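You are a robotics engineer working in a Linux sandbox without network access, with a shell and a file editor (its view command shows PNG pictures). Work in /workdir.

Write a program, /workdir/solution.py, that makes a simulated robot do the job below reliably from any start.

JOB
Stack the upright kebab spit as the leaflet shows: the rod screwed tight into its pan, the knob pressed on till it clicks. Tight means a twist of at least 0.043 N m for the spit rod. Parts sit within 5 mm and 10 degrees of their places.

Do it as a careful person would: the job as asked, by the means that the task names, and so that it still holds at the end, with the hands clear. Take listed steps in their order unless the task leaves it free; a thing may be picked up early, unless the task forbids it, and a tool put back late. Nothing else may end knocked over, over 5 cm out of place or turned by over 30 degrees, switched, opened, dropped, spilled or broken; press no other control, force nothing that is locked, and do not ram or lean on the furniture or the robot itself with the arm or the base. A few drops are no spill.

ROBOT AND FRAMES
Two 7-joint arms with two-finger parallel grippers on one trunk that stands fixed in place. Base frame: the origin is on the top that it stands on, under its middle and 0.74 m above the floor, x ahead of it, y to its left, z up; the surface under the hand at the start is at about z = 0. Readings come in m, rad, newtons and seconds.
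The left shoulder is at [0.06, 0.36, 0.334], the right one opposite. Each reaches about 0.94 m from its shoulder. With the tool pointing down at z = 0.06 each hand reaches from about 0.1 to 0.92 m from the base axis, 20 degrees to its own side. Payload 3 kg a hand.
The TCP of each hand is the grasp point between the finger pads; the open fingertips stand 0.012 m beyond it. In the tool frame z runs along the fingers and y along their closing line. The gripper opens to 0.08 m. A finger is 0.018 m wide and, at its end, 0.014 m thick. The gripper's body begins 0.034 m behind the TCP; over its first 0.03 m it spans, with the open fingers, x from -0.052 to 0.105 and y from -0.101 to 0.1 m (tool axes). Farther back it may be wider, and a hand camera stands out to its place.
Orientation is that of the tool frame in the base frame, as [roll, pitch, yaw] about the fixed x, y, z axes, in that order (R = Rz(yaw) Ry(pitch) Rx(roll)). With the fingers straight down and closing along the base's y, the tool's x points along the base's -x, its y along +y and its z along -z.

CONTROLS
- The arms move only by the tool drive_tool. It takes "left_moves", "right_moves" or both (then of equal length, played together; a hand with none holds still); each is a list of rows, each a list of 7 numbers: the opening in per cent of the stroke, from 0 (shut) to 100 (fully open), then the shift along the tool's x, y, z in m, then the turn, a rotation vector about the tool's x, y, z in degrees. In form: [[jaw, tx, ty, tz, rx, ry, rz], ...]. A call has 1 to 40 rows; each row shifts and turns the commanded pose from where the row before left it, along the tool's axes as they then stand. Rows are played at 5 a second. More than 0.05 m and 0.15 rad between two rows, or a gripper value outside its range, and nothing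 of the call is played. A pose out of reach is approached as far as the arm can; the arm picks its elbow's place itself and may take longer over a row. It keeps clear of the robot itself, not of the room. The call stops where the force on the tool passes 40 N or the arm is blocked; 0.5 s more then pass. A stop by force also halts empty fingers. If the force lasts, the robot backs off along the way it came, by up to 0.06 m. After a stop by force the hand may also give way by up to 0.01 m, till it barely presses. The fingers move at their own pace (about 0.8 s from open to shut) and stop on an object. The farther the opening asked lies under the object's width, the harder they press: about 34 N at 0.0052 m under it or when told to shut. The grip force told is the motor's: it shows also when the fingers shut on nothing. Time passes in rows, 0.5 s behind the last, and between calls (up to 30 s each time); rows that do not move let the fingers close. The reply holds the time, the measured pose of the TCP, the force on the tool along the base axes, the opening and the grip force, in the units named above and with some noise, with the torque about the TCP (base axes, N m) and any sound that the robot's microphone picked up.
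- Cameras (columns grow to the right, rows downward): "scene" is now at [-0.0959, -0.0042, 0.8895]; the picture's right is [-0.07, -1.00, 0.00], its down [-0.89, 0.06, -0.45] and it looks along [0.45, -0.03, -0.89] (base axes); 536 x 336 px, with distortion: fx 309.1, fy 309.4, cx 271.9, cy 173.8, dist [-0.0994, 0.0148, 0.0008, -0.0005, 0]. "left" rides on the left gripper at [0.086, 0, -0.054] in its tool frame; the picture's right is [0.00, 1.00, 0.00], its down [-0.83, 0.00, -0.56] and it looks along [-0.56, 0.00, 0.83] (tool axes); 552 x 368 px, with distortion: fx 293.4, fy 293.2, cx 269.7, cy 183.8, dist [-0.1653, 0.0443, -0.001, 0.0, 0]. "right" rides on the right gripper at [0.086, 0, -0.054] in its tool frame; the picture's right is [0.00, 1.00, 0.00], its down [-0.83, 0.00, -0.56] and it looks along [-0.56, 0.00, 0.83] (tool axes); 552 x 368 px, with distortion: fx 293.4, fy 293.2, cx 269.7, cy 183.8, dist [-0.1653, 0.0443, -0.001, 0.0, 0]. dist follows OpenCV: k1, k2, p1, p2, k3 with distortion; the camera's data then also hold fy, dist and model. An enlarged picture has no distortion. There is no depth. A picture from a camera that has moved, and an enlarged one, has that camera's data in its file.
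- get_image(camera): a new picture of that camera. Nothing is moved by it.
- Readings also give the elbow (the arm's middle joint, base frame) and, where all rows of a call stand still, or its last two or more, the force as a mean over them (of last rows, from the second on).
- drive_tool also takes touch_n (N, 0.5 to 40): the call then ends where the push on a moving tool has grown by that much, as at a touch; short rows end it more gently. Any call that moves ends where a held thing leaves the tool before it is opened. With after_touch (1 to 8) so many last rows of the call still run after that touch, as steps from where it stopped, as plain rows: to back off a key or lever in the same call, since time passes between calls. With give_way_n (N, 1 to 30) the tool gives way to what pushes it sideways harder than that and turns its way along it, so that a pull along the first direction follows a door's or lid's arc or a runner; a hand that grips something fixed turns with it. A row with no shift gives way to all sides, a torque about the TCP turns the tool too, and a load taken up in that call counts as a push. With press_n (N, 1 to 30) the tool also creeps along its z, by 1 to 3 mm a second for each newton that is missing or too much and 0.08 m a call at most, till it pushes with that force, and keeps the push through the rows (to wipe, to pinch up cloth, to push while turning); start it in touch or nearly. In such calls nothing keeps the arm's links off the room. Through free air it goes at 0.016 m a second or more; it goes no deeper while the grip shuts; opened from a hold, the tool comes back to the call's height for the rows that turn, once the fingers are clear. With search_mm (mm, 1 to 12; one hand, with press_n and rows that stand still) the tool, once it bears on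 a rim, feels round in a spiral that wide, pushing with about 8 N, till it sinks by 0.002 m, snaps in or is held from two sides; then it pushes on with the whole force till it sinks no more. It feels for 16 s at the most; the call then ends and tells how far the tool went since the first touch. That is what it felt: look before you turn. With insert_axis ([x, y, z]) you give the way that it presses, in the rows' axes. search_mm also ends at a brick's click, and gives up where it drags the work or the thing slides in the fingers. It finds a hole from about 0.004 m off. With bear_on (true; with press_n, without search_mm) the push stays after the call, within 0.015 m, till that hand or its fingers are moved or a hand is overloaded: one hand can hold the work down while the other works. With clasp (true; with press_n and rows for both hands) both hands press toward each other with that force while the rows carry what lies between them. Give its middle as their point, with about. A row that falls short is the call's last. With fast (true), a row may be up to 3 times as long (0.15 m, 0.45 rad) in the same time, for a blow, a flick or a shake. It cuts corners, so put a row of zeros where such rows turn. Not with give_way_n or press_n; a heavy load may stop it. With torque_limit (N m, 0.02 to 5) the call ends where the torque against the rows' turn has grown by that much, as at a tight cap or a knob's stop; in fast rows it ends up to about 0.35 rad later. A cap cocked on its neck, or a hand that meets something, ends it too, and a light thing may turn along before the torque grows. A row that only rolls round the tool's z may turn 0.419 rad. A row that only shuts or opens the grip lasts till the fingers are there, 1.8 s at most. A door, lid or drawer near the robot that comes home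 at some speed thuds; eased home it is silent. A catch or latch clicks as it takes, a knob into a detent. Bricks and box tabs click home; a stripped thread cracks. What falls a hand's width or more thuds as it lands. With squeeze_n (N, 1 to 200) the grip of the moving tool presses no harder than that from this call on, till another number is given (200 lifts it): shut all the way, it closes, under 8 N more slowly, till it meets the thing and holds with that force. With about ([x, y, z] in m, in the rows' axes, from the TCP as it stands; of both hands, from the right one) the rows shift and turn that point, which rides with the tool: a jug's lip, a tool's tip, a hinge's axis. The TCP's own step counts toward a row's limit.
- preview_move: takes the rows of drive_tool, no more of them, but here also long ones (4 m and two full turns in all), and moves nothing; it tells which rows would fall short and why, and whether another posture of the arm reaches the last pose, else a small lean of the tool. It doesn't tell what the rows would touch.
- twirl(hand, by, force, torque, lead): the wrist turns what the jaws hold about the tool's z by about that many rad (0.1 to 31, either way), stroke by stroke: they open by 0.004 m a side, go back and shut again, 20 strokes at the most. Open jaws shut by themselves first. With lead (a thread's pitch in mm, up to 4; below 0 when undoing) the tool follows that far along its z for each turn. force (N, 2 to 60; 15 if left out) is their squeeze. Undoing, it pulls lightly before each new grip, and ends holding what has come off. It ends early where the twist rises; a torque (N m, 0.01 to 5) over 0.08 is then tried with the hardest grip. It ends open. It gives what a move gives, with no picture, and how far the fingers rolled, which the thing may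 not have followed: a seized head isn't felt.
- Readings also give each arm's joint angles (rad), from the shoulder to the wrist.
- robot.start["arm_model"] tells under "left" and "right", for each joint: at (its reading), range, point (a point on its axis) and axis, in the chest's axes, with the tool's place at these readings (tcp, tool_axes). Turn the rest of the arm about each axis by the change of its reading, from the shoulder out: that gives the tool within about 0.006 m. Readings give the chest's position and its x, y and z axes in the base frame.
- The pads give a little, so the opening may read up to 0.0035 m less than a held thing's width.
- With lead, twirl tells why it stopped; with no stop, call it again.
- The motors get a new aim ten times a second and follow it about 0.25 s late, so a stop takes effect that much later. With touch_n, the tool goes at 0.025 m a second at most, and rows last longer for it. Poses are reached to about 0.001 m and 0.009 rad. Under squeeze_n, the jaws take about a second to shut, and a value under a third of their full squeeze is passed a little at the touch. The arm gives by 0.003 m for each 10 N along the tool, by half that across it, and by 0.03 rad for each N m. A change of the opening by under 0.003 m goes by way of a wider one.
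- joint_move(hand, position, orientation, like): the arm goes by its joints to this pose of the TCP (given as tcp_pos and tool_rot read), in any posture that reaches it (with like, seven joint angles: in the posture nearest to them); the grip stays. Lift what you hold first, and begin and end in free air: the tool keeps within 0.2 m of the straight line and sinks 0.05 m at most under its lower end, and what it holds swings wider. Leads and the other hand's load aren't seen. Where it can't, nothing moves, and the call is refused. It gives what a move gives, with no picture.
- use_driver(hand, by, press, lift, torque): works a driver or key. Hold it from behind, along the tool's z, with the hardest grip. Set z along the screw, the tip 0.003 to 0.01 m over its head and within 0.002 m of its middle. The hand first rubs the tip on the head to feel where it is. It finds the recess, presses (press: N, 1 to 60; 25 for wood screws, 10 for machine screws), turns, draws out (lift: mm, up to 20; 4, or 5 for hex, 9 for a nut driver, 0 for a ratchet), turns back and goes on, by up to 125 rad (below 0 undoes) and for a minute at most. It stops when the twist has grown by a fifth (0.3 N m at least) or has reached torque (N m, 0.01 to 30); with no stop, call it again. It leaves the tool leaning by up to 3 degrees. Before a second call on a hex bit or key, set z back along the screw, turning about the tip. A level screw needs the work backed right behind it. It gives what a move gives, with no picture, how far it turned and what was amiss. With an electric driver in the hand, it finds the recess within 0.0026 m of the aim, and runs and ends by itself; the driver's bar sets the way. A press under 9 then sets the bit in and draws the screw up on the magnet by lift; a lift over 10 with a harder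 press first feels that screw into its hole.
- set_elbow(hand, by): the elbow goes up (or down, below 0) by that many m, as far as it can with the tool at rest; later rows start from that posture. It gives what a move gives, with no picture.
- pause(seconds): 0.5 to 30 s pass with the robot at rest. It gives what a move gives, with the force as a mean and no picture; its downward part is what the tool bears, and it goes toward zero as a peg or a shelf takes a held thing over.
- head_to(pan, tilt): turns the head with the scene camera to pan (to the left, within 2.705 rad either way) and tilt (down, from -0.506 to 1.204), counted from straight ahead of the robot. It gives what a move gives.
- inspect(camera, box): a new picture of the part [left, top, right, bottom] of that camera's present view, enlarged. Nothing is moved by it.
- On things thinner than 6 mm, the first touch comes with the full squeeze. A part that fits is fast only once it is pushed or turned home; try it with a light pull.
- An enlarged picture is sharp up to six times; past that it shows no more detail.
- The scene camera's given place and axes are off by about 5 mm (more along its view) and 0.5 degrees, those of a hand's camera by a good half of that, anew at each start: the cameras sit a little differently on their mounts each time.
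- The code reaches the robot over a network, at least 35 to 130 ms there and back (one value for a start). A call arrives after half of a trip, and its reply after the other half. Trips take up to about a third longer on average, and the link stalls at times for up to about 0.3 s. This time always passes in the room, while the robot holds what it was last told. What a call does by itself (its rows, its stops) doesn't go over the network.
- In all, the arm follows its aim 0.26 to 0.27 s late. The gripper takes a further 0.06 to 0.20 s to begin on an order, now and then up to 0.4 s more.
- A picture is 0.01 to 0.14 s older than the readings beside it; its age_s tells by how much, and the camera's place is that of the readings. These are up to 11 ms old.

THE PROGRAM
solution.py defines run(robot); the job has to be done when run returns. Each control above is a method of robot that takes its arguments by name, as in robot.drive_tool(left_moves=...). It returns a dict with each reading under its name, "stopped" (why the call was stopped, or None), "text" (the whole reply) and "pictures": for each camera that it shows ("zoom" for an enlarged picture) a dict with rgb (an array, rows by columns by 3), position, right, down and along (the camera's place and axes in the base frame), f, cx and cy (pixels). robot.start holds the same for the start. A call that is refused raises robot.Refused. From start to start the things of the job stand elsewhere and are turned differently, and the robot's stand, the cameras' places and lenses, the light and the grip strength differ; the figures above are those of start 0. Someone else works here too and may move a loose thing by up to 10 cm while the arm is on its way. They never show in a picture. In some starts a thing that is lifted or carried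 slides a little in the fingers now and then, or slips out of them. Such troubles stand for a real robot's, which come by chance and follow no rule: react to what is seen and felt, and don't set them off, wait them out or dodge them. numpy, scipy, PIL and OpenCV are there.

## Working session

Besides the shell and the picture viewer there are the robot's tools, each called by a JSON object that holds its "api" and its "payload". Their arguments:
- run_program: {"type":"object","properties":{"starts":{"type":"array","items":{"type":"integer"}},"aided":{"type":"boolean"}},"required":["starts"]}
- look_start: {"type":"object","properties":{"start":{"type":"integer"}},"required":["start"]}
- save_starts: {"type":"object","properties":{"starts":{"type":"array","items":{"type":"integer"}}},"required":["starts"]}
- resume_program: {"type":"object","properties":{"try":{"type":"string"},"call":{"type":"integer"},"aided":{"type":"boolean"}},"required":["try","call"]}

Start 0 reads:
clock: 0.0
left_tcp_pos: [0.4602, 0.4273, 0.2945]
left_tool_rot: [3.141, 0.0, -3.142]
left_force: [0.4, 0.1, -0.4]
left_wrist_torque: [0.01, 0.01, -0.02]
left_width: 0.0801
left_finger_force: 0.0
left_joint angles: [-0.187, -0.386, 0.019, 2.578, 0.009, 0.949, -0.173]
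left_elbow: [0.0196, 0.3507, 0.6593]
right_tcp_pos: [0.6554, -0.0477, 0.3092]
right_tool_rot: [3.141, 0.0, 3.142]
right_force: [0.2, 0.7, -1.2]
right_wrist_torque: [0.02, 0.0, 0.02]
right_width: 0.08
right_finger_force: 0.0
right_joint angles: [0.401, 0.401, 0.098, 1.578, -0.042, 1.164, 0.508]
right_elbow: [0.2341, -0.2719, 0.5947]
chest position: [-0.0003, 0.0001, 0.334]
chest axes: [[1.0, 0.0, 0.0], [0.0, 1.0, 0.0], [0.0, 0.0, 1.0]]
head pan, tilt: [-0.066, 1.107]
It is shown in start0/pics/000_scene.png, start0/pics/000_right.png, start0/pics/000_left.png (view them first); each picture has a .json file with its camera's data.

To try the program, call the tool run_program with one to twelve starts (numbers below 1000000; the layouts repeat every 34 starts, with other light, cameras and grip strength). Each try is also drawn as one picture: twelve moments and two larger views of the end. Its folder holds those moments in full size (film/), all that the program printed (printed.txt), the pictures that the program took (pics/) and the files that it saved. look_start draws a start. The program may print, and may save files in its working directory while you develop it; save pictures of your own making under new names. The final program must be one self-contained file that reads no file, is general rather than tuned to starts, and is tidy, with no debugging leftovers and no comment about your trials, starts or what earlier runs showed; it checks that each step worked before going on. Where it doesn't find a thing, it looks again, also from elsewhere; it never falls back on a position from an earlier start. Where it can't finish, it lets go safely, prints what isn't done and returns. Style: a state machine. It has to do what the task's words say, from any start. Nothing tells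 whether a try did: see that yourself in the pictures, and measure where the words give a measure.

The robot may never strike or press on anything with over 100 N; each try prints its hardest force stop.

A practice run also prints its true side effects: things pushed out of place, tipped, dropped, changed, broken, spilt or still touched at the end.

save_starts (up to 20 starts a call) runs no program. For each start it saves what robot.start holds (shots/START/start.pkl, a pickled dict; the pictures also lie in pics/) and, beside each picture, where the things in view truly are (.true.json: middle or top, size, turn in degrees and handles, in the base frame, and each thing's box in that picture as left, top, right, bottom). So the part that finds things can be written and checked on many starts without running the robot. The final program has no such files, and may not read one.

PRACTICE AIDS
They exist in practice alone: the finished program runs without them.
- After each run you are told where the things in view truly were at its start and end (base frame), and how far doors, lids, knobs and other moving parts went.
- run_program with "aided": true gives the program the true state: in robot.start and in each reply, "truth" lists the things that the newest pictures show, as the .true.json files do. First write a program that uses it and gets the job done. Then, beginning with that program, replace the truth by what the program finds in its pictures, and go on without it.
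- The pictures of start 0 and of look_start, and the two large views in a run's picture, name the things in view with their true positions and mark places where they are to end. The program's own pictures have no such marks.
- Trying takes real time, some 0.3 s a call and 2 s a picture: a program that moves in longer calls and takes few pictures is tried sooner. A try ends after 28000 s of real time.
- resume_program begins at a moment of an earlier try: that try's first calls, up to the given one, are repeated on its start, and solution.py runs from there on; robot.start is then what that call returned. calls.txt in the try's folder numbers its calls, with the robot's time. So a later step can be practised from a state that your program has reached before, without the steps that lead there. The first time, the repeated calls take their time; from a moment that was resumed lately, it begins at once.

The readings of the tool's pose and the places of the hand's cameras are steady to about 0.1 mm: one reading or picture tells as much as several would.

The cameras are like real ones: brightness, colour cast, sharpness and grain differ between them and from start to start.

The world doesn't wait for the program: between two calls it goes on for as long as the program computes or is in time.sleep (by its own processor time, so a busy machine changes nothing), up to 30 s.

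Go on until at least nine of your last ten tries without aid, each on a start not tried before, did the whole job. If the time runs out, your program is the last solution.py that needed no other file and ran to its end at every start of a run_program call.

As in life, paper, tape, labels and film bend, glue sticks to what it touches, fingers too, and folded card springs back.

```bash
cd /workdir; ls -laR . | head -50; cat start0/pics/*.json; nproc; free -g; python3 -c "import cv2, scipy, numpy; print(cv2.__version__, scipy.__version__, numpy.__version__)"
```

```text
.:
total 16
drwxr-xr-x  4 agent agent 4096 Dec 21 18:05 .
drwxr-xr-x 22 root  root  4096 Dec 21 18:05 ..
drwxr-xr-x  2 agent agent 4096 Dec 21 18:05 pics
drwxr-xr-x  3 agent agent 4096 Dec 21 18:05 start0

./pics:
total 8
drwxr-xr-x 2 agent agent 4096 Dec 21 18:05 .
drwxr-xr-x 4 agent agent 4096 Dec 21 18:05 ..

./start0:
total 12
drwxr-xr-x 3 agent agent 4096 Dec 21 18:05 .
drwxr-xr-x 4 agent agent 4096 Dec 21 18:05 ..
drwxr-xr-x 2 agent agent 4096 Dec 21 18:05 pics

./start0/pics:
total 716
drwxr-xr-x 2 agent agent   4096 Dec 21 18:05 .
drwxr-xr-x 3 agent agent   4096 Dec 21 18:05 ..
-rw-r--r-- 1 agent agent    272 Jan  1  1970 000_left.json
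-rw-r--r-- 1 agent agent 220461 Jan  1  1970 000_left.png
-rw-r--r-- 1 agent agent    273 Jan  1  1970 000_right.json
-rw-r--r-- 1 agent agent 244383 Jan  1  1970 000_right.png
-rw-r--r-- 1 agent agent    278 Jan  1  1970 000_scene.json
-rw-r--r-- 1 agent agent 241899 Jan  1  1970 000_scene.png
{"position": [0.3743, 0.4267, 0.3492], "right": [-0.0004, 1.0, -0.0005], "down": [0.8281, 0.0006, 0.5605], "along": [0.5605, -0.0001, -0.8281], "f": 293.4, "cx": 269.7, "cy": 183.8, "fy": 293.2, "dist": [-0.1653, 0.0443, -0.001, 0.0, 0], "model": "radial", "age_s": 0.048}{"position": [0.5698, -0.0465, 0.3641], "right": [-0.0003, 1.0, -0.0005], "down": [0.8281, 0.0005, 0.5607], "along": [0.5607, -0.0002, -0.8281], "f": 293.4, "cx": 269.7, "cy": 183.8, "fy": 293.2, "dist": [-0.1653, 0.0443, -0.001, 0.0, 0], "model": "radial", "age_s": 0.046}{"position": [-0.0959, -0.0042, 0.8895], "right": [-0.0656, -0.9978, 0.0], "down": [-0.8926, 0.0586, -0.447], "along": [0.446, -0.0293, -0.8945], "f": 309.1, "cx": 271.9, "cy": 173.8, "fy": 309.4, "dist": [-0.0994, 0.0148, 0.0008, -0.0005, 0], "model": "radial", "age_s": 0.034}2
               total        used        free      shared  buff/cache   available
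Mem:               3           0           3           0           0           3
Swap:              0           0           0
4.12.0 1.16.1 2.3.5
```

View /workdir/start0/pics/000_scene.png

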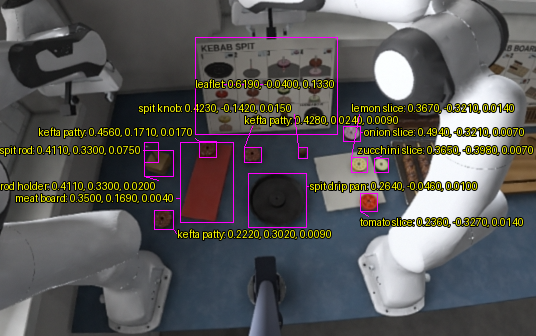

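View /workdir/start0/pics/000_right.png

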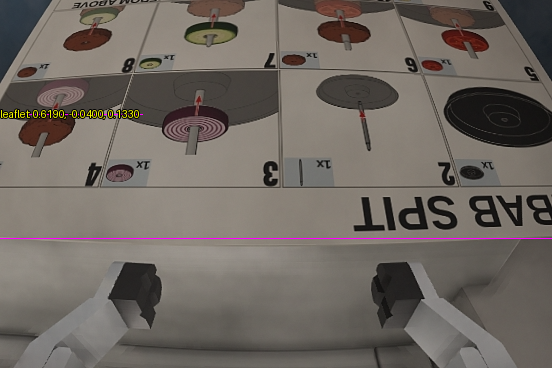

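View /workdir/start0/pics/000_left.png

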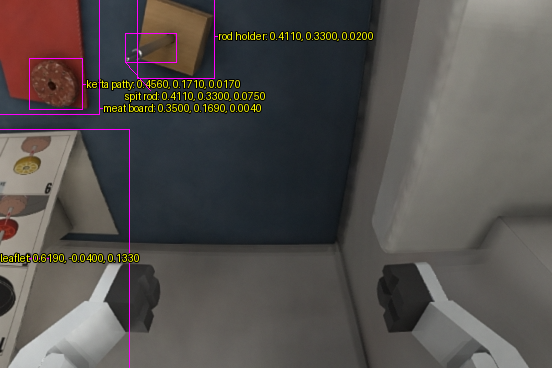

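{"api": "save_starts", "payload": {"starts": [0,1,2,3,4,5,6,7,8,9,10,11,12,13,14,15,16,17,18,19]}}

```text
shots/0: start.pkl, pics/000_scene.true.json, pics/000_right.true.json, pics/000_left.true.json
shots/1: start.pkl, pics/000_scene.true.json, pics/000_right.true.json, pics/000_left.true.json
shots/2: start.pkl, pics/000_scene.true.json, pics/000_right.true.json, pics/000_left.true.json
shots/3: start.pkl, pics/000_scene.true.json, pics/000_right.true.json, pics/000_left.true.json
shots/4: start.pkl, pics/000_scene.true.json, pics/000_right.true.json, pics/000_left.true.json
shots/5: start.pkl, pics/000_scene.true.json, pics/000_right.true.json, pics/000_left.true.json
shots/6: start.pkl, pics/000_scene.true.json, pics/000_right.true.json, pics/000_left.true.json
shots/7: start.pkl, pics/000_scene.true.json, pics/000_right.true.json, pics/000_left.true.json
shots/8: start.pkl, pics/000_scene.true.json, pics/000_right.true.json, pics/000_left.true.json
shots/9: start.pkl, pics/000_scene.true.json, pics/000_right.true.json, pics/000_left.true.json
shots/10: start.pkl, pics/000_scene.true.json, pics/000_right.true.json, pics/000_left.true.json
shots/11: start.pkl, pics/000_scene.true.json, pics/000_right.true.json, pics/000_left.true.json
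shots/12: start.pkl, pics/000_scene.true.json, pics/000_right.true.json, pics/000_left.true.json
shots/13: start.pkl, pics/000_scene.true.json, pics/000_right.true.json, pics/000_left.true.json
shots/14: start.pkl, pics/000_scene.true.json, pics/000_right.true.json, pics/000_left.true.json
shots/15: start.pkl, pics/000_scene.true.json, pics/000_right.true.json, pics/000_left.true.json
shots/16: start.pkl, pics/000_scene.true.json, pics/000_right.true.json, pics/000_left.true.json
shots/17: start.pkl, pics/000_scene.true.json, pics/000_right.true.json, pics/000_left.true.json
shots/18: start.pkl, pics/000_scene.true.json, pics/000_right.true.json, pics/000_left.true.json
shots/19: start.pkl, pics/000_scene.true.json, pics/000_right.true.json, pics/000_left.true.json
```

{"api": "look_start", "payload": {"start": 1}}

```text
clock: 0.0
left_tcp_pos: [0.3751, 0.4154, 0.2635]
left_tool_rot: [3.141, 0.0, -3.142]
left_force: [0.5, 0.1, 1.0]
left_wrist_torque: [0.0, -0.01, -0.03]
left_width: 0.08
left_finger_force: 0.0
left_joint angles: [-0.243, -0.648, 0.073, 2.862, 0.056, 0.925, -0.218]
left_elbow: [-0.059, 0.3233, 0.6392]
right_tcp_pos: [0.6076, -0.0358, 0.28]
right_tool_rot: [3.142, 0.0, -3.142]
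right_force: [-0.1, -0.1, -0.3]
right_wrist_torque: [0.0, -0.01, -0.03]
right_width: 0.08
right_finger_force: 0.0
right_joint angles: [0.464, 0.312, 0.077, 1.789, -0.028, 1.042, 0.552]
right_elbow: [0.2127, -0.276, 0.6121]
chest position: [-0.0, 0.0001, 0.334]
chest axes: [[1.0, 0.0, 0.0], [0.0, 1.0, 0.0], [0.0, 0.0, 1.0]]
head pan, tilt: [0.044, 1.131]
pictures: runs/002_start1/pics/000_scene.png, runs/002_start1/pics/000_right.png, runs/002_start1/pics/000_left.png
```

```bash
cd /workdir; cat shots/0/pics/000_scene.true.json; echo; cat shots/1/pics/000_scene.true.json; echo; python3 -c "
import pickle
d=pickle.load(open('shots/0/start.pkl','rb'))
for k,v in d.items():
    if k=='pictures':
        for c,p in v.items(): print(c,{a:(b if a!='rgb' else b.shape) for a,b in p.items()})
    else: print(k,repr(v))
"; ls -R shots/0
```

```text
{"time_s": 0.0, "things": [{"name": "spit drip pan", "centre": [0.264, -0.046, 0.01], "size": [0.175, 0.175, 0.02], "yaw": 101.0, "tilt": 0, "foot_top_z": [0.0, 0.02], "box": [248, 173, 306, 227]}, {"name": "onion slice", "centre": [0.494, -0.321, 0.007], "size": [0.056, 0.056, 0.014], "yaw": -35.0, "tilt": 0, "foot_top_z": [0.0, 0.014], "box": [343, 126, 360, 141]}, {"name": "kefta patty", "centre": [0.222, 0.302, 0.009], "size": [0.056, 0.056, 0.018], "yaw": 115.0, "tilt": 0, "foot_top_z": [0.0, 0.018], "box": [154, 210, 173, 229]}, {"name": "tomato slice", "centre": [0.236, -0.327, 0.014], "size": [0.054, 0.054, 0.012], "yaw": -103.0, "tilt": 0, "foot_top_z": [0.008, 0.02], "box": [360, 193, 377, 211]}, {"name": "kefta patty", "centre": [0.456, 0.171, 0.017], "size": [0.056, 0.056, 0.018], "yaw": -129.0, "tilt": 0, "foot_top_z": [0.008, 0.026], "box": [199, 141, 216, 157]}, {"name": "zucchini slice", "centre": [0.365, -0.398, 0.007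], "size": [0.048, 0.048, 0.013], "yaw": 1.0, "tilt": 0, "foot_top_z": [0.0, 0.013], "box": [374, 158, 388, 172]}, {"name": "kefta patty", "centre": [0.428, 0.024, 0.009], "size": [0.056, 0.056, 0.018], "yaw": 38.0, "tilt": 0, "foot_top_z": [0.0, 0.018], "box": [244, 147, 261, 162]}, {"name": "lemon slice", "centre": [0.367, -0.321, 0.014], "size": [0.05, 0.05, 0.012], "yaw": -180.0, "tilt": 0, "foot_top_z": [0.008, 0.02], "box": [351, 157, 367, 172]}, {"name": "spit rod", "centre": [0.411, 0.33, 0.075], "size": [0.008, 0.008, 0.138], "yaw": -111.0, "tilt": 0, "foot_top_z": [0.006, 0.144], "box": [144, 142, 158, 162]}, {"name": "spit knob", "centre": [0.423, -0.142, 0.015], "size": [0.027, 0.026, 0.03], "yaw": -31.0, "tilt": 0, "foot_top_z": [0.0, 0.03], "box": [298, 147, 307, 158]}, {"name": "leaflet", "centre": [0.619, -0.04, 0.133], "size": [0.42, 0.193, 0.265], "yaw": -90.0, "tilt": 0, "foot_top_z": [0.0, 0.265], "box": [195, 37, 337, 134]}, {"name": "rod holder", "centre": [0.411, 0.33, 0.02], "size": [0.06, 0.06, 0.04], "yaw": -111.0, "tilt": 0, "foot_top_z": [0.0, 0.04], "box": [144, 150, 173, 176]}, {"name": "meat board", "centre": [0.35, 0.169, 0.004], "size": [0.11, 0.27, 0.008], "yaw": -102.0, "tilt": 0, "foot_top_z": [0.0, 0.008], "box": [180, 142, 233, 222]}]}
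{"time_s": 0.0, "things": [{"name": "spit drip pan", "centre": [0.339, -0.057, 0.01], "size": [0.175, 0.175, 0.02], "yaw": -3.0, "tilt": 0, "foot_top_z": [0.0, 0.02], "box": [271, 147, 316, 188]}, {"name": "onion slice", "centre": [0.564, -0.319, 0.007], "size": [0.056, 0.056, 0.014], "yaw": 138.0, "tilt": 0, "foot_top_z": [0.0, 0.014], "box": [347, 118, 360, 129]}, {"name": "kefta patty", "centre": [0.485, 0.245, 0.015], "size": [0.056, 0.056, 0.018], "yaw": -14.0, "tilt": 13, "foot_top_z": [-0.002, 0.031], "box": [214, 127, 227, 140]}, {"name": "tomato slice", "centre": [0.177, -0.061, 0.006], "size": [0.054, 0.054, 0.012], "yaw": 176.0, "tilt": 0, "foot_top_z": [0.0, 0.012], "box": [286, 200, 301, 215]}, {"name": "kefta patty", "centre": [0.258, 0.136, 0.017], "size": [0.056, 0.056, 0.018], "yaw": 178.0, "tilt": 0, "foot_top_z": [0.008, 0.026], "box": [234, 177, 249, 192]}, {"name": "zucchini slice", "centre": [0.376, -0.277, 0.015], "size": [0.048, 0.048, 0.013], "yaw": -94.0, "tilt": 0, "foot_top_z": [0.008, 0.021], "box": [342, 154, 355, 166]}, {"name": "kefta patty", "centre": [0.12, 0.13, 0.009], "size": [0.056, 0.056, 0.018], "yaw": 23.0, "tilt": 0, "foot_top_z": [0.0, 0.018], "box": [232, 213, 248, 229]}, {"name": "lemon slice", "centre": [0.477, -0.198, 0.006], "size": [0.05, 0.05, 0.012], "yaw": 92.0, "tilt": 0, "foot_top_z": [0.0, 0.012], "box": [321, 134, 333, 144]}, {"name": "spit rod", "centre": [0.43, 0.334, 0.075], "size": [0.008, 0.008, 0.138], "yaw": -80.0, "tilt": 0, "foot_top_z": [0.006, 0.144], "box": [188, 124, 197, 142]}, {"name": "spit knob", "centre": [0.476, 0.019, 0.015], "size": [0.027, 0.026, 0.03], "yaw": 57.0, "tilt": 0, "foot_top_z": [0.0, 0.03], "box": [272, 133, 278, 140]}, {"name": "leaflet", "centre": [0.619, -0.04, 0.133], "size": [0.42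, 0.193, 0.265], "yaw": -90.0, "tilt": 0, "foot_top_z": [0.0, 0.265], "box": [235, 52, 352, 131]}, {"name": "rod holder", "centre": [0.43, 0.334, 0.02], "size": [0.06, 0.06, 0.04], "yaw": -80.0, "tilt": 0, "foot_top_z": [0.0, 0.04], "box": [188, 133, 206, 152]}, {"name": "meat board", "centre": [0.37, 0.18, 0.004], "size": [0.11, 0.27, 0.008], "yaw": -90.0, "tilt": 0, "foot_top_z": [0.0, 0.008], "box": [215, 131, 250, 192]}, {"name": "vegetable board", "centre": [0.372, -0.299, 0.004], "size": [0.19, 0.19, 0.008], "yaw": -72.0, "tilt": 0, "foot_top_z": [0.0, 0.008], "box": [323, 138, 385, 190]}]}
stopped None
text 'clock: 0.0\nleft_tcp_pos: [0.4602, 0.4273, 0.2945]\nleft_tool_rot: [3.141, 0.0, -3.142]\nleft_force: [0.4, 0.1, -0.4]\nleft_wrist_torque: [0.01, 0.01, -0.02]\nleft_width: 0.0801\nleft_finger_force: 0.0\nleft_joint angles: [-0.187, -0.386, 0.019, 2.578, 0.009, 0.949, -0.173]\nleft_elbow: [0.0196, 0.3507, 0.6593]\nright_tcp_pos: [0.6554, -0.0477, 0.3092]\nright_tool_rot: [3.141, 0.0, 3.142]\nright_force: [0.2, 0.7, -1.2]\nright_wrist_torque: [0.02, 0.0, 0.02]\nright_width: 0.08\nright_finger_force: 0.0\nright_joint angles: [0.401, 0.401, 0.098, 1.578, -0.042, 1.164, 0.508]\nright_elbow: [0.2341, -0.2719, 0.5947]\nchest position: [-0.0003, 0.0001, 0.334]\nchest axes: [[1.0, 0.0, 0.0], [0.0, 1.0, 0.0], [0.0, 0.0, 1.0]]\nhead pan, tilt: [-0.066, 1.107]'
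clock 0.0
left_tcp_pos [0.4602, 0.4273, 0.2945]
left_tool_rot [3.141, 0.0, -3.142]
left_force [0.4, 0.1, -0.4]
left_wrist_torque [0.01, 0.01, -0.02]
left_width 0.0801
left_finger_force 0.0
left_joint angles [-0.187, -0.386, 0.019, 2.578, 0.009, 0.949, -0.173]
left_elbow [0.0196, 0.3507, 0.6593]
right_tcp_pos [0.6554, -0.0477, 0.3092]
right_tool_rot [3.141, 0.0, 3.142]
right_force [0.2, 0.7, -1.2]
right_wrist_torque [0.02, 0.0, 0.02]
right_width 0.08
right_finger_force 0.0
right_joint angles [0.401, 0.401, 0.098, 1.578, -0.042, 1.164, 0.508]
right_elbow [0.2341, -0.2719, 0.5947]
chest position [-0.0003, 0.0001, 0.334]
chest axes [[1.0, 0.0, 0.0], [0.0, 1.0, 0.0], [0.0, 0.0, 1.0]]
head pan, tilt [-0.066, 1.107]
scene {'position': array([-0.0959, -0.0042,  0.8895]), 'right': array([-0.0656, -0.9978,  0.    ]), 'down': array([-0.8926,  0.0586, -0.447 ]), 'along': array([ 0.446 , -0.0293, -0.8945]), 'f': 309.1, 'cx': 271.9, 'cy': 173.8, 'fy': 309.4, 'dist': array([-0.0994,  0.0148,  0.0008, -0.0005,  0.    ]), 'model': 'radial', 'age_s': 0.034, 'rgb': (336, 536, 3)}
right {'position': array([ 0.5698, -0.0465,  0.3641]), 'right': array([-3.e-04,  1.e+00, -5.e-04]), 'down': array([8.281e-01, 5.000e-04, 5.607e-01]), 'along': array([ 5.607e-01, -2.000e-04, -8.281e-01]), 'f': 293.4, 'cx': 269.7, 'cy': 183.8, 'fy': 293.2, 'dist': array([-0.1653,  0.0443, -0.001 ,  0.    ,  0.    ]), 'model': 'radial', 'age_s': 0.046, 'rgb': (368, 552, 3)}
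left {'position': array([0.3743, 0.4267, 0.3492]), 'right': array([-4.e-04,  1.e+00, -5.e-04]), 'down': array([8.281e-01, 6.000e-04, 5.605e-01]), 'along': array([ 5.605e-01, -1.000e-04, -8.281e-01]), 'f': 293.4, 'cx': 269.7, 'cy': 183.8, 'fy': 293.2, 'dist': array([-0.1653,  0.0443, -0.001 ,  0.    ,  0.    ]), 'model': 'radial', 'age_s': 0.048, 'rgb': (368, 552, 3)}
arm_model {'left': {'at': [-0.18605, -0.38572, 0.01885, 2.57715, 0.00873, 0.94998, -0.17366], 'range': [[-2.86234, 2.86234], [-1.72788, 1.72788], [-2.86234, 2.86234], [0.10472, 3.03687], [-2.86234, 2.86234], [-0.57596, 3.12414], [-3.64774, 2.07694]], 'point': [[0.06, 0.36, 0.0], [0.06, 0.36, 0.0], [-0.0568, 0.338, 0.2928], [0.0186, 0.3506, 0.3239], [0.3736, 0.4122, 0.1676], [0.3736, 0.4122, 0.1676], [0.4603, 0.4274, 0.0606]], 'axis': [[0.0, 0.0, -1.0], [-0.185, 0.9827, 0.0], [0.3697, 0.0696, -0.9265], [-0.1678, 0.9858, 0.0071], [-0.8012, -0.1405, 0.5817], [-0.1728, 0.985, 0.0], [0.0, 0.0, 1.0]], 'slides': [False, False, False, False, False, False, False], 'tcp': [0.4603, 0.4274, -0.0394], 'tool_axes': [[-1.0, 0.0, 0.0], [0.0, 1.0, 0.0], [0.0, 0.0, -1.0]]}, 'right': {'at': [0.40125, 0.40195, 0.09774, 1.57813, -0.04171, 1.16344, 0.50789], 'range': [[-2.86234, 2.86234], [-1.72788, 1.72788], [-2.86234, 2.86234], [0.10472, 3.03687], [-2.86234, 2.86234], [-0.57596, 3.12414], [-3.64774, 2.07694]], 'point': [[0.06, -0.36, 0.0], [0.06, -0.36, 0.0], [0.1738, -0.3117, 0.2908], [0.2402, -0.2748, 0.2587], [0.5785, -0.0904, 0.1823], [0.5785, -0.0904, 0.1823], [0.6554, -0.0477, 0.0753]], 'axis': [[0.0, 0.0, 1.0], [-0.3906, 0.9206, 0.0], [0.3602, 0.1528, 0.9203], [-0.4714, 0.8811, 0.0382], [0.8023, 0.4465, -0.3961], [-0.4863, 0.8738, 0.0], [0.0001, 0.0, -1.0]], 'slides': [False, False, False, False, False, False, False], 'tcp':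 [0.6554, -0.0477, -0.0247], 'tool_axes': [[-1.0, 0.0001, -0.0001], [0.0001, 1.0, 0.0], [0.0001, 0.0, -1.0]]}}
shots/0:
pics
start.pkl

shots/0/pics:
000_left.json
000_left.png
000_left.true.json
000_right.json
000_right.png
000_right.true.json
000_scene.json
000_scene.png
000_scene.true.json
```

```bash
cd /workdir; mkdir -p tmp; cat > mont.py <<'E'
import sys,cv2,numpy as np
def mont(files,cols,out,scale=1.0,labels=None):
    ims=[cv2.imread(f) if isinstance(f,str) else f for f in files]
    ims=[cv2.resize(i,None,fx=scale,fy=scale,interpolation=cv2.INTER_CUBIC if scale>1 else cv2.INTER_AREA) if scale!=1 else i.copy() for i in ims]
    h=max(i.shape[0] for i in ims);w=max(i.shape[1] for i in ims)
    rows=(len(ims)+cols-1)//cols
    M=np.zeros((rows*h,cols*w,3),np.uint8)
    for k,i in enumerate(ims):
        if labels: cv2.putText(i,str(labels[k]),(4,16),0,0.55,(0,255,255),2)
        M[k//cols*h:k//cols*h+i.shape[0],k%cols*w:k%cols*w+i.shape[1]]=i
    cv2.imwrite(out,M)
if __name__=='__main__':
    fs=sys.argv[4:]
    mont(fs,int(sys.argv[2]),sys.argv[1],float(sys.argv[3]),[f.split('/')[-1][:-4] for f in fs])
E
python3 -c "
from mont import mont
mont([f'shots/{i}/pics/000_scene.png' for i in range(0,9)],3,'tmp/a.png',1,list(range(0,9)))
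mont([f'shots/{i}/pics/000_scene.png' for i in range(9,20)],3,'tmp/b.png',1,list(range(9,20)))
"
```

```text
(no output)
```

View /workdir/tmp/a.png

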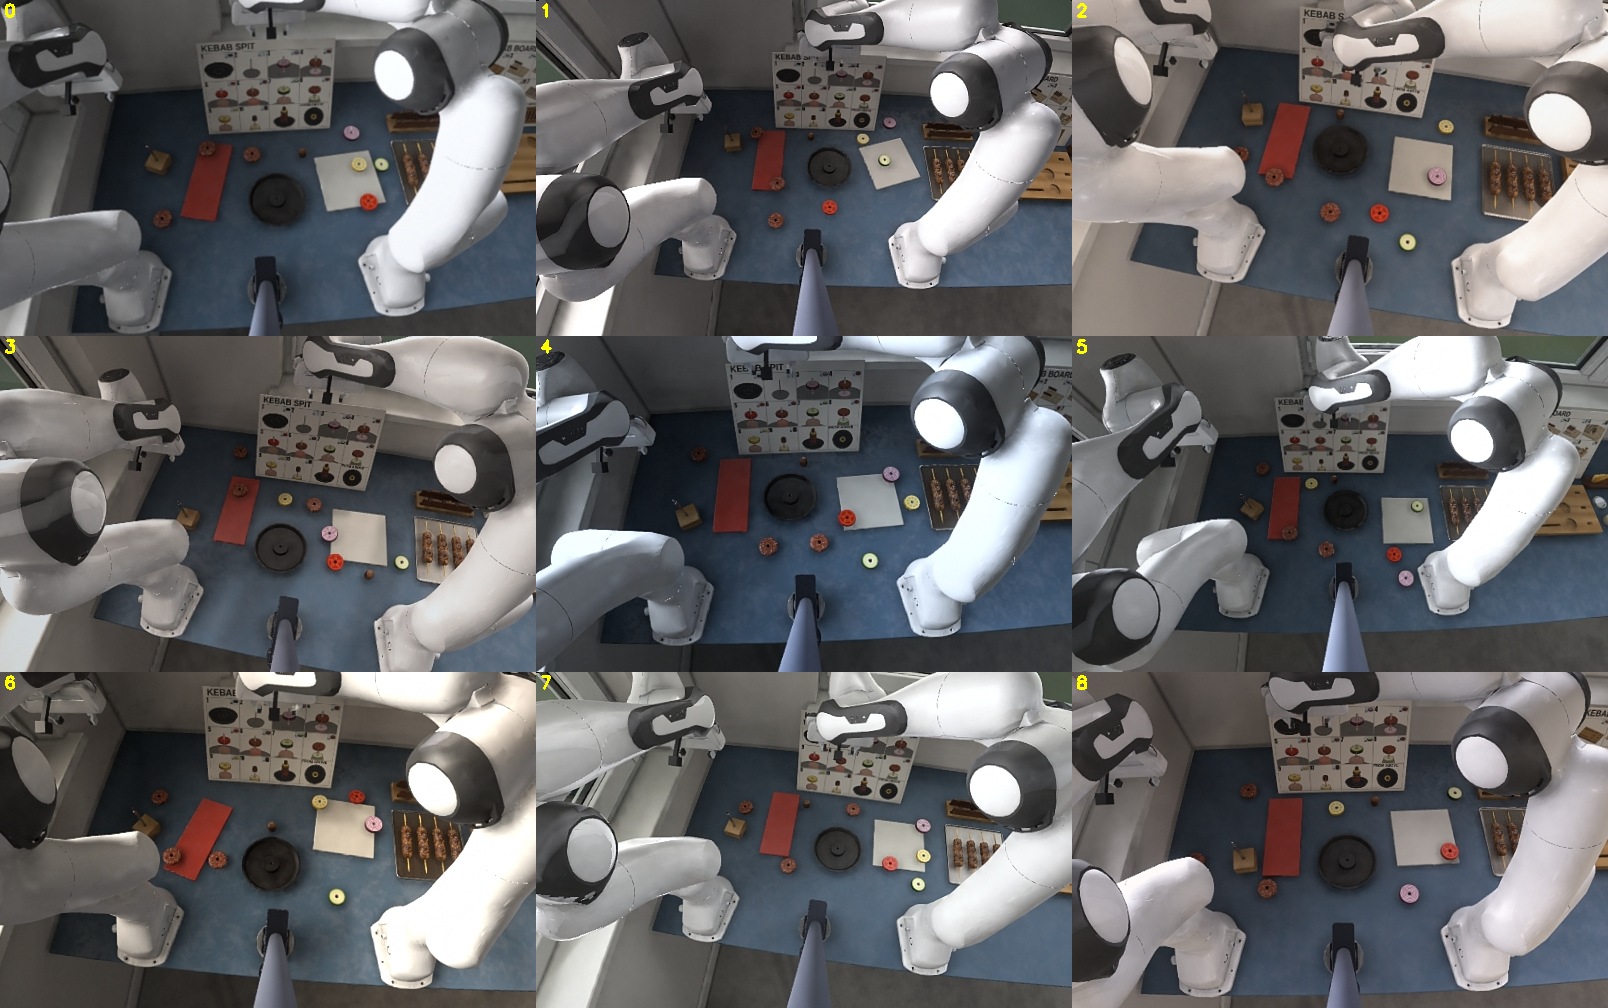

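View /workdir/tmp/b.png

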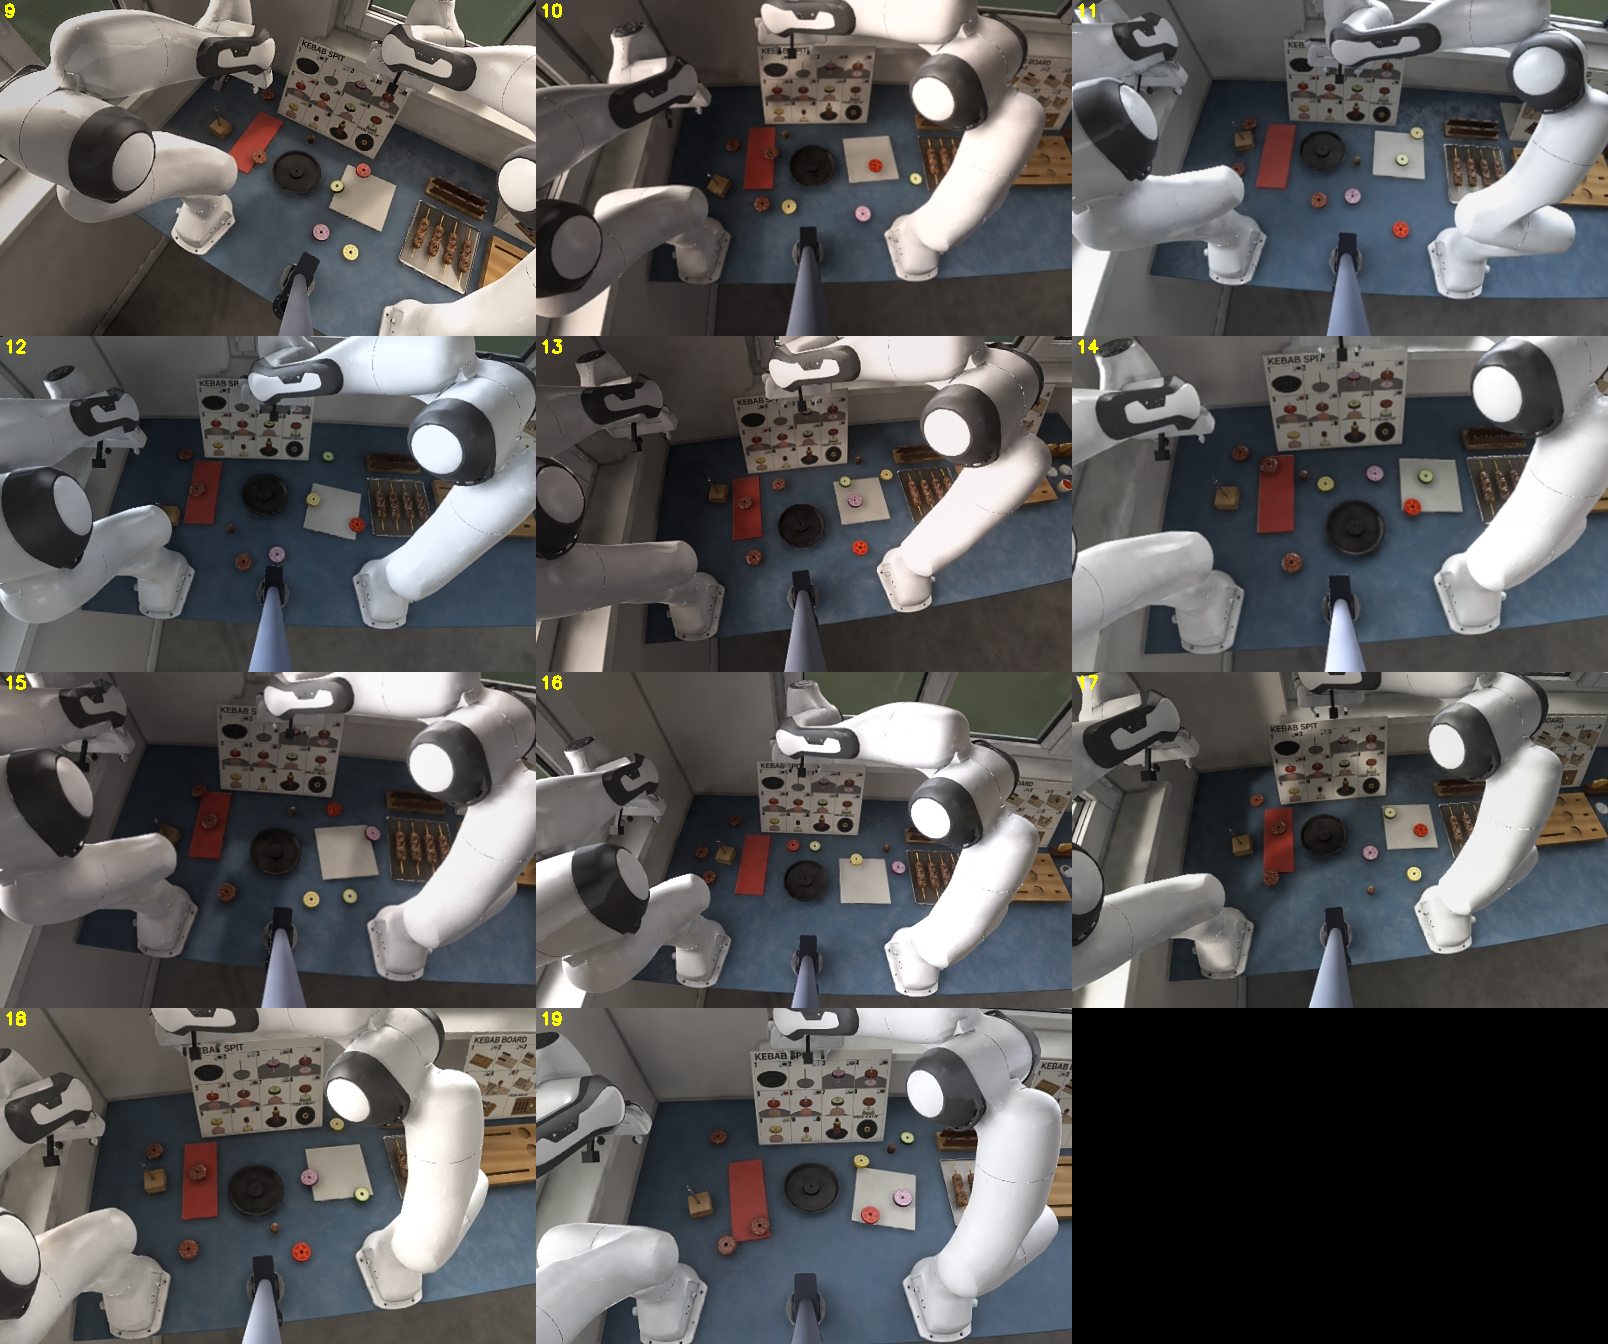

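```bash
cd /workdir; cat > solution.py <<'E'
import numpy as np, cv2
def run(robot):
    r=robot.drive_tool(right_moves=[[100,0.03,-0.04,-0.01,0,0,0]]*7)
    print(r['text'])
    print({k:v for k,v in r.items() if k not in('pictures','text')}, r['pictures'].keys())
    for box in ([190,30,345,140],[195,40,270,90],[265,40,340,90],[195,85,270,135],[265,85,340,135],[240,165,315,235],[135,135,185,185],[290,140,315,165]):
        r=robot.inspect(camera='scene',box=box)
        print(r['text'])
        print({k:(v if k!='rgb' else v.shape) for k,v in r['pictures']['zoom'].items()})
E
python3 - <<'E'
import json,glob
for i in range(20):
    t=json.load(open(f'/workdir/shots/{i}/pics/000_scene.true.json'))['things']
    print(i,'; '.join(f"{x['name'].split()[-1][:4] if 'slice' not in x['name'] else x['name'][:3]} {x['centre'][0]:.2f},{x['centre'][1]:.2f}"+(f" T{x['tilt']}" if x['tilt'] else '') for x in t))
E
```

```text
0 pan 0.26,-0.05; oni 0.49,-0.32; patt 0.22,0.30; tom 0.24,-0.33; patt 0.46,0.17; zuc 0.36,-0.40; patt 0.43,0.02; lem 0.37,-0.32; rod 0.41,0.33; knob 0.42,-0.14; leaf 0.62,-0.04; hold 0.41,0.33; boar 0.35,0.17
1 pan 0.34,-0.06; oni 0.56,-0.32; patt 0.48,0.24 T13; tom 0.18,-0.06; patt 0.26,0.14; zuc 0.38,-0.28; patt 0.12,0.13; lem 0.48,-0.20; rod 0.43,0.33; knob 0.48,0.02; leaf 0.62,-0.04; hold 0.43,0.33; boar 0.37,0.18; boar 0.37,-0.30
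2 pan 0.35,0.10; oni 0.31,-0.21; patt 0.23,0.28 T14; tom 0.17,-0.05; patt 0.29,0.41; zuc 0.10,-0.14; patt 0.15,0.09; lem 0.50,-0.23; rod 0.43,0.41; knob 0.48,0.12; leaf 0.62,0.06; hold 0.43,0.41; boar 0.37,0.28; boar 0.34,-0.16
3 pan 0.25,0.05; oni 0.33,-0.10 T14; patt 0.44,0.24; tom 0.23,-0.13 T13; patt 0.62,0.28; zuc 0.27,-0.35; patt 0.43,-0.04; lem 0.44,0.07; rod 0.29,0.39; knob 0.21,-0.24; hold 0.29,0.39; leaf 0.62,-0.01; boar 0.37,0.23
4 pan 0.35,0.04; oni 0.42,-0.29; patt 0.19,-0.04; tom 0.27,-0.14; patt 0.18,0.11; zuc 0.13,-0.19; patt 0.53,0.36; lem 0.32,-0.35; rod 0.28,0.36; knob 0.48,-0.00; leaf 0.62,0.01; hold 0.28,0.36; boar 0.37,0.23
5 pan 0.30,-0.01; oni 0.03,-0.22; patt 0.14,0.06; tom 0.12,-0.18; patt 0.20,0.20; zuc 0.31,-0.29; patt 0.50,0.34; lem 0.42,0.13; rod 0.30,0.35; knob 0.43,0.04; leaf 0.57,0.04; hold 0.30,0.35; boar 0.32,0.23
6 pan 0.23,0.03; oni 0.39,-0.28; patt 0.44,0.42; tom 0.49,-0.24 T10; patt 0.23,0.19; zuc 0.14,-0.17; patt 0.23,0.33; lem 0.46,-0.11; rod 0.31,0.43; knob 0.35,0.04; leaf 0.62,0.06; hold 0.31,0.43; boar 0.38,-0.20; boar 0.30,0.26
7 pan 0.29,-0.04; oni 0.43,-0.36; patt 0.41,0.33; tom 0.26,-0.23; patt 0.46,-0.09; zuc 0.20,-0.34; patt 0.20,0.12; lem 0.30,-0.36; rod 0.31,0.34; knob 0.46,0.09; leaf 0.62,-0.07; hold 0.31,0.34; boar 0.37,0.18; boar 0.34,-0.27
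8 pan 0.28,-0.02; oni 0.17,-0.19; patt 0.20,0.21; tom 0.30,-0.33; patt 0.28,0.44; zuc 0.51,-0.38; patt 0.54,0.31; lem 0.46,0.01; rod 0.28,0.28; knob 0.48,-0.11; leaf 0.62,-0.00; boar 0.37,0.18; hold 0.28,0.28
9 pan 0.33,0.18; oni 0.17,0.00; patt 0.31,0.32 T17; tom 0.46,-0.03; zuc 0.35,0.03 T20; patt 0.59,0.45; lem 0.16,-0.11; rod 0.34,0.52; knob 0.48,0.19; leaf 0.62,0.16; boar 0.37,0.38; hold 0.34,0.52; boar 0.37,-0.07
10 pan 0.32,-0.02; oni 0.14,-0.19; patt 0.18,0.16; tom 0.32,-0.26; patt 0.38,0.14; zuc 0.27,-0.41; patt 0.42,0.29; lem 0.17,0.07; rod 0.24,0.32; knob 0.46,0.09; leaf 0.62,-0.04; hold 0.24,0.32; boar 0.37,0.18
11 pan 0.39,0.11; oni 0.22,-0.01; patt 0.29,0.41; tom 0.11,-0.17; patt 0.20,0.10; zuc 0.37,-0.19; patt 0.50,0.41; lem 0.49,-0.25; rod 0.41,0.41; knob 0.36,-0.02; leaf 0.62,0.04; hold 0.41,0.41; boar 0.40,-0.18; boar 0.37,0.28
12 pan 0.36,0.04; oni 0.13,-0.01; patt 0.10,0.10; tom 0.25,-0.29; patt 0.53,0.38; zuc 0.55,-0.20; patt 0.37,0.30; lem 0.34,-0.14; rod 0.25,0.39; knob 0.22,0.16; leaf 0.62,0.09; hold 0.25,0.39; boar 0.37,0.28; boar 0.31,-0.21
13 pan 0.26,-0.02; oni 0.33,-0.24; patt 0.38,0.18; tom 0.15,-0.22; patt 0.45,0.05; zuc 0.42,-0.22; patt 0.16,0.16; lem 0.44,-0.40; rod 0.43,0.29; knob 0.52,-0.30; leaf 0.62,-0.04; hold 0.43,0.29; boar 0.37,0.18; boar 0.34,-0.27
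14 pan 0.23,-0.06; oni 0.41,-0.14; patt 0.14,0.13; tom 0.28,-0.24; patt 0.52,0.30; zuc 0.39,-0.30; patt 0.46,0.20; lem 0.39,0.02; rod 0.35,0.33; knob 0.42,0.09; leaf 0.62,-0.03; hold 0.35,0.33; boar 0.37,0.18
15 pan 0.28,0.04; oni 0.38,-0.29 T13; patt 0.12,0.18; tom 0.47,-0.16; patt 0.37,0.28; zuc 0.15,-0.21; patt 0.50,0.35 T11; lem 0.13,-0.09; rod 0.30,0.42; knob 0.44,-0.01; leaf 0.62,0.06; hold 0.30,0.42; boar 0.37,0.28; boar 0.30,-0.20
16 pan 0.30,0.02; oni 0.37,-0.35; patt 0.29,0.40; tom 0.46,0.08; patt 0.58,0.35; zuc 0.46,-0.01; patt 0.41,0.46; lem 0.40,-0.18; rod 0.39,0.35; knob 0.46,-0.32; leaf 0.62,0.01; hold 0.39,0.35; boar 0.37,0.23
17 pan 0.36,0.01; oni 0.28,-0.15; patt 0.22,0.20 T10; tom 0.34,-0.35; patt 0.55,0.27; zuc 0.43,-0.25; patt 0.41,0.18; lem 0.18,-0.29; rod 0.35,0.31; knob 0.14,-0.13; leaf 0.62,-0.04; hold 0.35,0.31; boar 0.37,0.18
18 pan 0.30,0.00; oni 0.32,-0.17 T16; patt 0.38,0.18; tom 0.09,-0.11; patt 0.48,0.33; zuc 0.25,-0.32; patt 0.13,0.21; lem 0.52,-0.30; rod 0.36,0.32; knob 0.17,-0.04; hold 0.36,0.32; leaf 0.62,-0.04; boar 0.36,0.18
19 pan 0.36,-0.02; oni 0.31,-0.30; patt 0.56,0.29; tom 0.26,-0.20; patt 0.23,0.13; zuc 0.54,-0.36; patt 0.18,0.22 T11; lem 0.45,-0.19 T11; rod 0.30,0.31; knob 0.50,-0.29; leaf 0.62,-0.06; hold 0.30,0.31; boar 0.33,0.17
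```

{"api": "run_program", "payload": {"starts": [0], "aided": true}}

```text
start 0: the program crashed; ended at 0 s after 1 calls; force stops 0; side effects: none; picture: runs/003_start0/film.png
truly, at the start (base frame, m): spit drip pan middle [0.264, -0.046, 0.01], turned 101.0 degrees; onion slice middle [0.494, -0.321, 0.007], turned -35.0 degrees; kefta patty middle [0.222, 0.302, 0.009], turned 115.0 degrees; tomato slice middle [0.236, -0.327, 0.014], turned -103.0 degrees; kefta patty middle [0.456, 0.171, 0.017], turned -129.0 degrees; zucchini slice middle [0.365, -0.398, 0.007], turned 1.0 degrees; kefta patty middle [0.428, 0.024, 0.009], turned 38.0 degrees; lemon slice middle [0.367, -0.321, 0.014], turned -180.0 degrees; spit rod middle [0.411, 0.33, 0.075], turned -111.0 degrees; spit knob middle [0.423, -0.142, 0.015], turned -31.0 degrees; leaflet middle [0.619, -0.04, 0.133], turned -90.0 degrees; rod holder middle [0.411, 0.33, 0.02], turned -111.0 degrees; meat board middle [0.35, 0.169, 0.004], turned -102.0 degrees
truly, at the end (base frame, m): spit drip pan middle [0.264, -0.046, 0.01], turned 101.0 degrees; onion slice middle [0.494, -0.321, 0.007], turned -35.0 degrees; kefta patty middle [0.222, 0.302, 0.009], turned 115.0 degrees; tomato slice middle [0.236, -0.327, 0.014], turned -103.0 degrees; kefta patty middle [0.456, 0.171, 0.017], turned -129.0 degrees; zucchini slice middle [0.365, -0.398, 0.007], turned 1.0 degrees; kefta patty middle [0.428, 0.024, 0.009], turned 38.0 degrees; lemon slice middle [0.367, -0.321, 0.014], turned -180.0 degrees; spit rod middle [0.411, 0.33, 0.075], turned -111.0 degrees; spit knob middle [0.423, -0.142, 0.015], turned -31.0 degrees; leaflet middle [0.619, -0.04, 0.133], turned -90.0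 degrees; rod holder middle [0.411, 0.33, 0.02], turned -111.0 degrees; meat board middle [0.35, 0.169, 0.004], turned -102.0 degrees
Traceback (most recent call last):
  File "solution.py", line 3, in run
    r=robot.drive_tool(right_moves=[[100,0.03,-0.04,-0.01,0,0,0]]*7)
Refused: row 1 steps farther than a row can; nothing moved
```

```bash
cd /workdir; sed -i 's/0.03,-0.04,-0.01/0.025,-0.04,-0.01/' solution.py
```

```text
(no output)
```

{"api": "run_program", "payload": {"starts": [0], "aided": true}}

```text
start 0: the program ran to its end; ended at 4 s after 9 calls; force stops 0; side effects: none; picture: runs/004_start0/film.png
truly, at the start (base frame, m): spit drip pan middle [0.264, -0.046, 0.01], turned 101.0 degrees; onion slice middle [0.494, -0.321, 0.007], turned -35.0 degrees; kefta patty middle [0.222, 0.302, 0.009], turned 115.0 degrees; tomato slice middle [0.236, -0.327, 0.014], turned -103.0 degrees; kefta patty middle [0.456, 0.171, 0.017], turned -129.0 degrees; zucchini slice middle [0.365, -0.398, 0.007], turned 1.0 degrees; kefta patty middle [0.428, 0.024, 0.009], turned 38.0 degrees; lemon slice middle [0.367, -0.321, 0.014], turned -180.0 degrees; spit rod middle [0.411, 0.33, 0.075], turned -111.0 degrees; spit knob middle [0.423, -0.142, 0.015], turned -31.0 degrees; leaflet middle [0.619, -0.04, 0.133], turned -90.0 degrees; rod holder middle [0.411, 0.33, 0.02], turned -111.0 degrees; meat board middle [0.35, 0.169, 0.004], turned -102.0 degrees
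truly, at the end (base frame, m): spit drip pan middle [0.264, -0.046, 0.01], turned 101.0 degrees; onion slice middle [0.494, -0.321, 0.007], turned -35.0 degrees; kefta patty middle [0.222, 0.302, 0.009], turned 115.0 degrees; tomato slice middle [0.236, -0.327, 0.014], turned -103.0 degrees; kefta patty middle [0.456, 0.171, 0.017], turned -129.0 degrees; zucchini slice middle [0.365, -0.398, 0.007], turned 1.0 degrees; kefta patty middle [0.428, 0.024, 0.009], turned 38.0 degrees; lemon slice middle [0.367, -0.321, 0.014], turned -180.0 degrees; spit rod middle [0.411, 0.33, 0.075], turned -111.0 degrees; spit knob middle [0.423, -0.142, 0.015], turned -31.0 degrees; rod holder middle [0.411, 0.33, 0.02], turned -111.0 degrees; meat board middle [0.35, 0.169, 0.004], turned -102.0 degrees; vegetable board middle [0.32, -0.282, 0.004], turned -85.0 degrees; lamb kebab middle [0.335, -0.489, 0.017], turned -2.0 degrees; skewer rest middle [0.505, -0.57, 0.031], turned -90.0 degrees; skewer rest middle [0.545, -0.57, 0.031], turned -90.0 degrees
lt': 0, 'foot_top_z': [0.008, 0.054]}]} dict_keys([])
2.90 times; it has an f, cx and cy of its own
{'position': array([-0.0959, -0.0042,  0.8895]), 'right': array([-0.0656, -0.9978,  0.    ]), 'down': array([-0.8926,  0.0587, -0.447 ]), 'along': array([ 0.446 , -0.0293, -0.8945]), 'f': 897.3, 'cx': 281.0, 'cy': 429.7, 'age_s': 0.032, 'rgb': (332, 536, 3)}
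6.28 times; it has an f, cx and cy of its own
{'position': array([-0.0959, -0.0042,  0.8895]), 'right': array([-0.0656, -0.9978,  0.    ]), 'down': array([-0.8926,  0.0586, -0.447 ]), 'along': array([ 0.446 , -0.0293, -0.8945]), 'f': 1942.5, 'cx': 521.8, 'cy': 862.1, 'age_s': 0.045, 'rgb': (332, 536, 3)}
6.30 times; it has an f, cx and cy of its own
{'position': array([-0.0959, -0.0042,  0.8895]), 'right': array([-0.0656, -0.9978,  0.    ]), 'down': array([-0.8926,  0.0586, -0.447 ]), 'along': array([ 0.446 , -0.0293, -0.8945]), 'f': 1946.0, 'cx': 70.1, 'cy': 863.1, 'age_s': 0.035, 'rgb': (332, 536, 3)}
6.47 times; it has an f, cx and cy of its own
{'position': array([-0.0959, -0.0042,  0.8895]), 'right': array([-0.0656, -0.9978,  0.    ]), 'down': array([-0.8926,  0.0586, -0.447 ]), 'along': array([ 0.446 , -0.0293, -0.8945]), 'f': 1999.9, 'cx': 526.6, 'cy': 582.7, 'age_s': 0.036, 'rgb': (332, 536, 3)}
6.48 times; it has an f, cx and cy of its own
{'position': array([-0.0959, -0.0042,  0.8895]), 'right': array([-0.0656, -0.9978,  0.    ]), 'down': array([-0.8926,  0.0586, -0.447 ]), 'along': array([ 0.446 , -0.0293, -0.8945]), 'f': 2003.6, 'cx': 66.4, 'cy': 583.2, 'age_s': 0.036, 'rgb': (332, 536, 3)}
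4.72 times; it has an f, cx and cy of its own
{'position': array([-0.0959, -0.0042,  0.8895]), 'right': array([-0.0656, -0.9978,  0.    ]), 'down': array([-0.8926,  0.0586, -0.447 ]), 'along': array([ 0.446 , -0.0293, -0.8945]), 'f': 1458.8, 'cx': 241.3, 'cy': 41.5, 'age_s': 0.026, 'rgb': (332, 536, 3)}
6.51 times; it has an f, cx and cy of its own
{'position': array([-0.0959, -0.0042,  0.8895]), 'right': array([-0.0656, -0.9978,  0.    ]), 'down': array([-0.8926,  0.0586, -0.447 ]), 'along': array([ 0.446 , -0.0293, -0.8945]), 'f': 2011.0, 'cx': 1007.5, 'cy': 257.8, 'age_s': 0.026, 'rgb': (332, 536, 3)}
13.23 times; it has an f, cx and cy of its own
{'position': array([-0.0959, -0.0042,  0.8895]), 'right': array([-0.0656, -0.9978,  0.    ]), 'down': array([-0.8926,  0.0586, -0.447 ]), 'along': array([ 0.446 , -0.0293, -0.8945]), 'f': 4090.3, 'cx': -137.8, 'cy': 448.2, 'age_s': 0.05, 'rgb': (332, 536, 3)}
```

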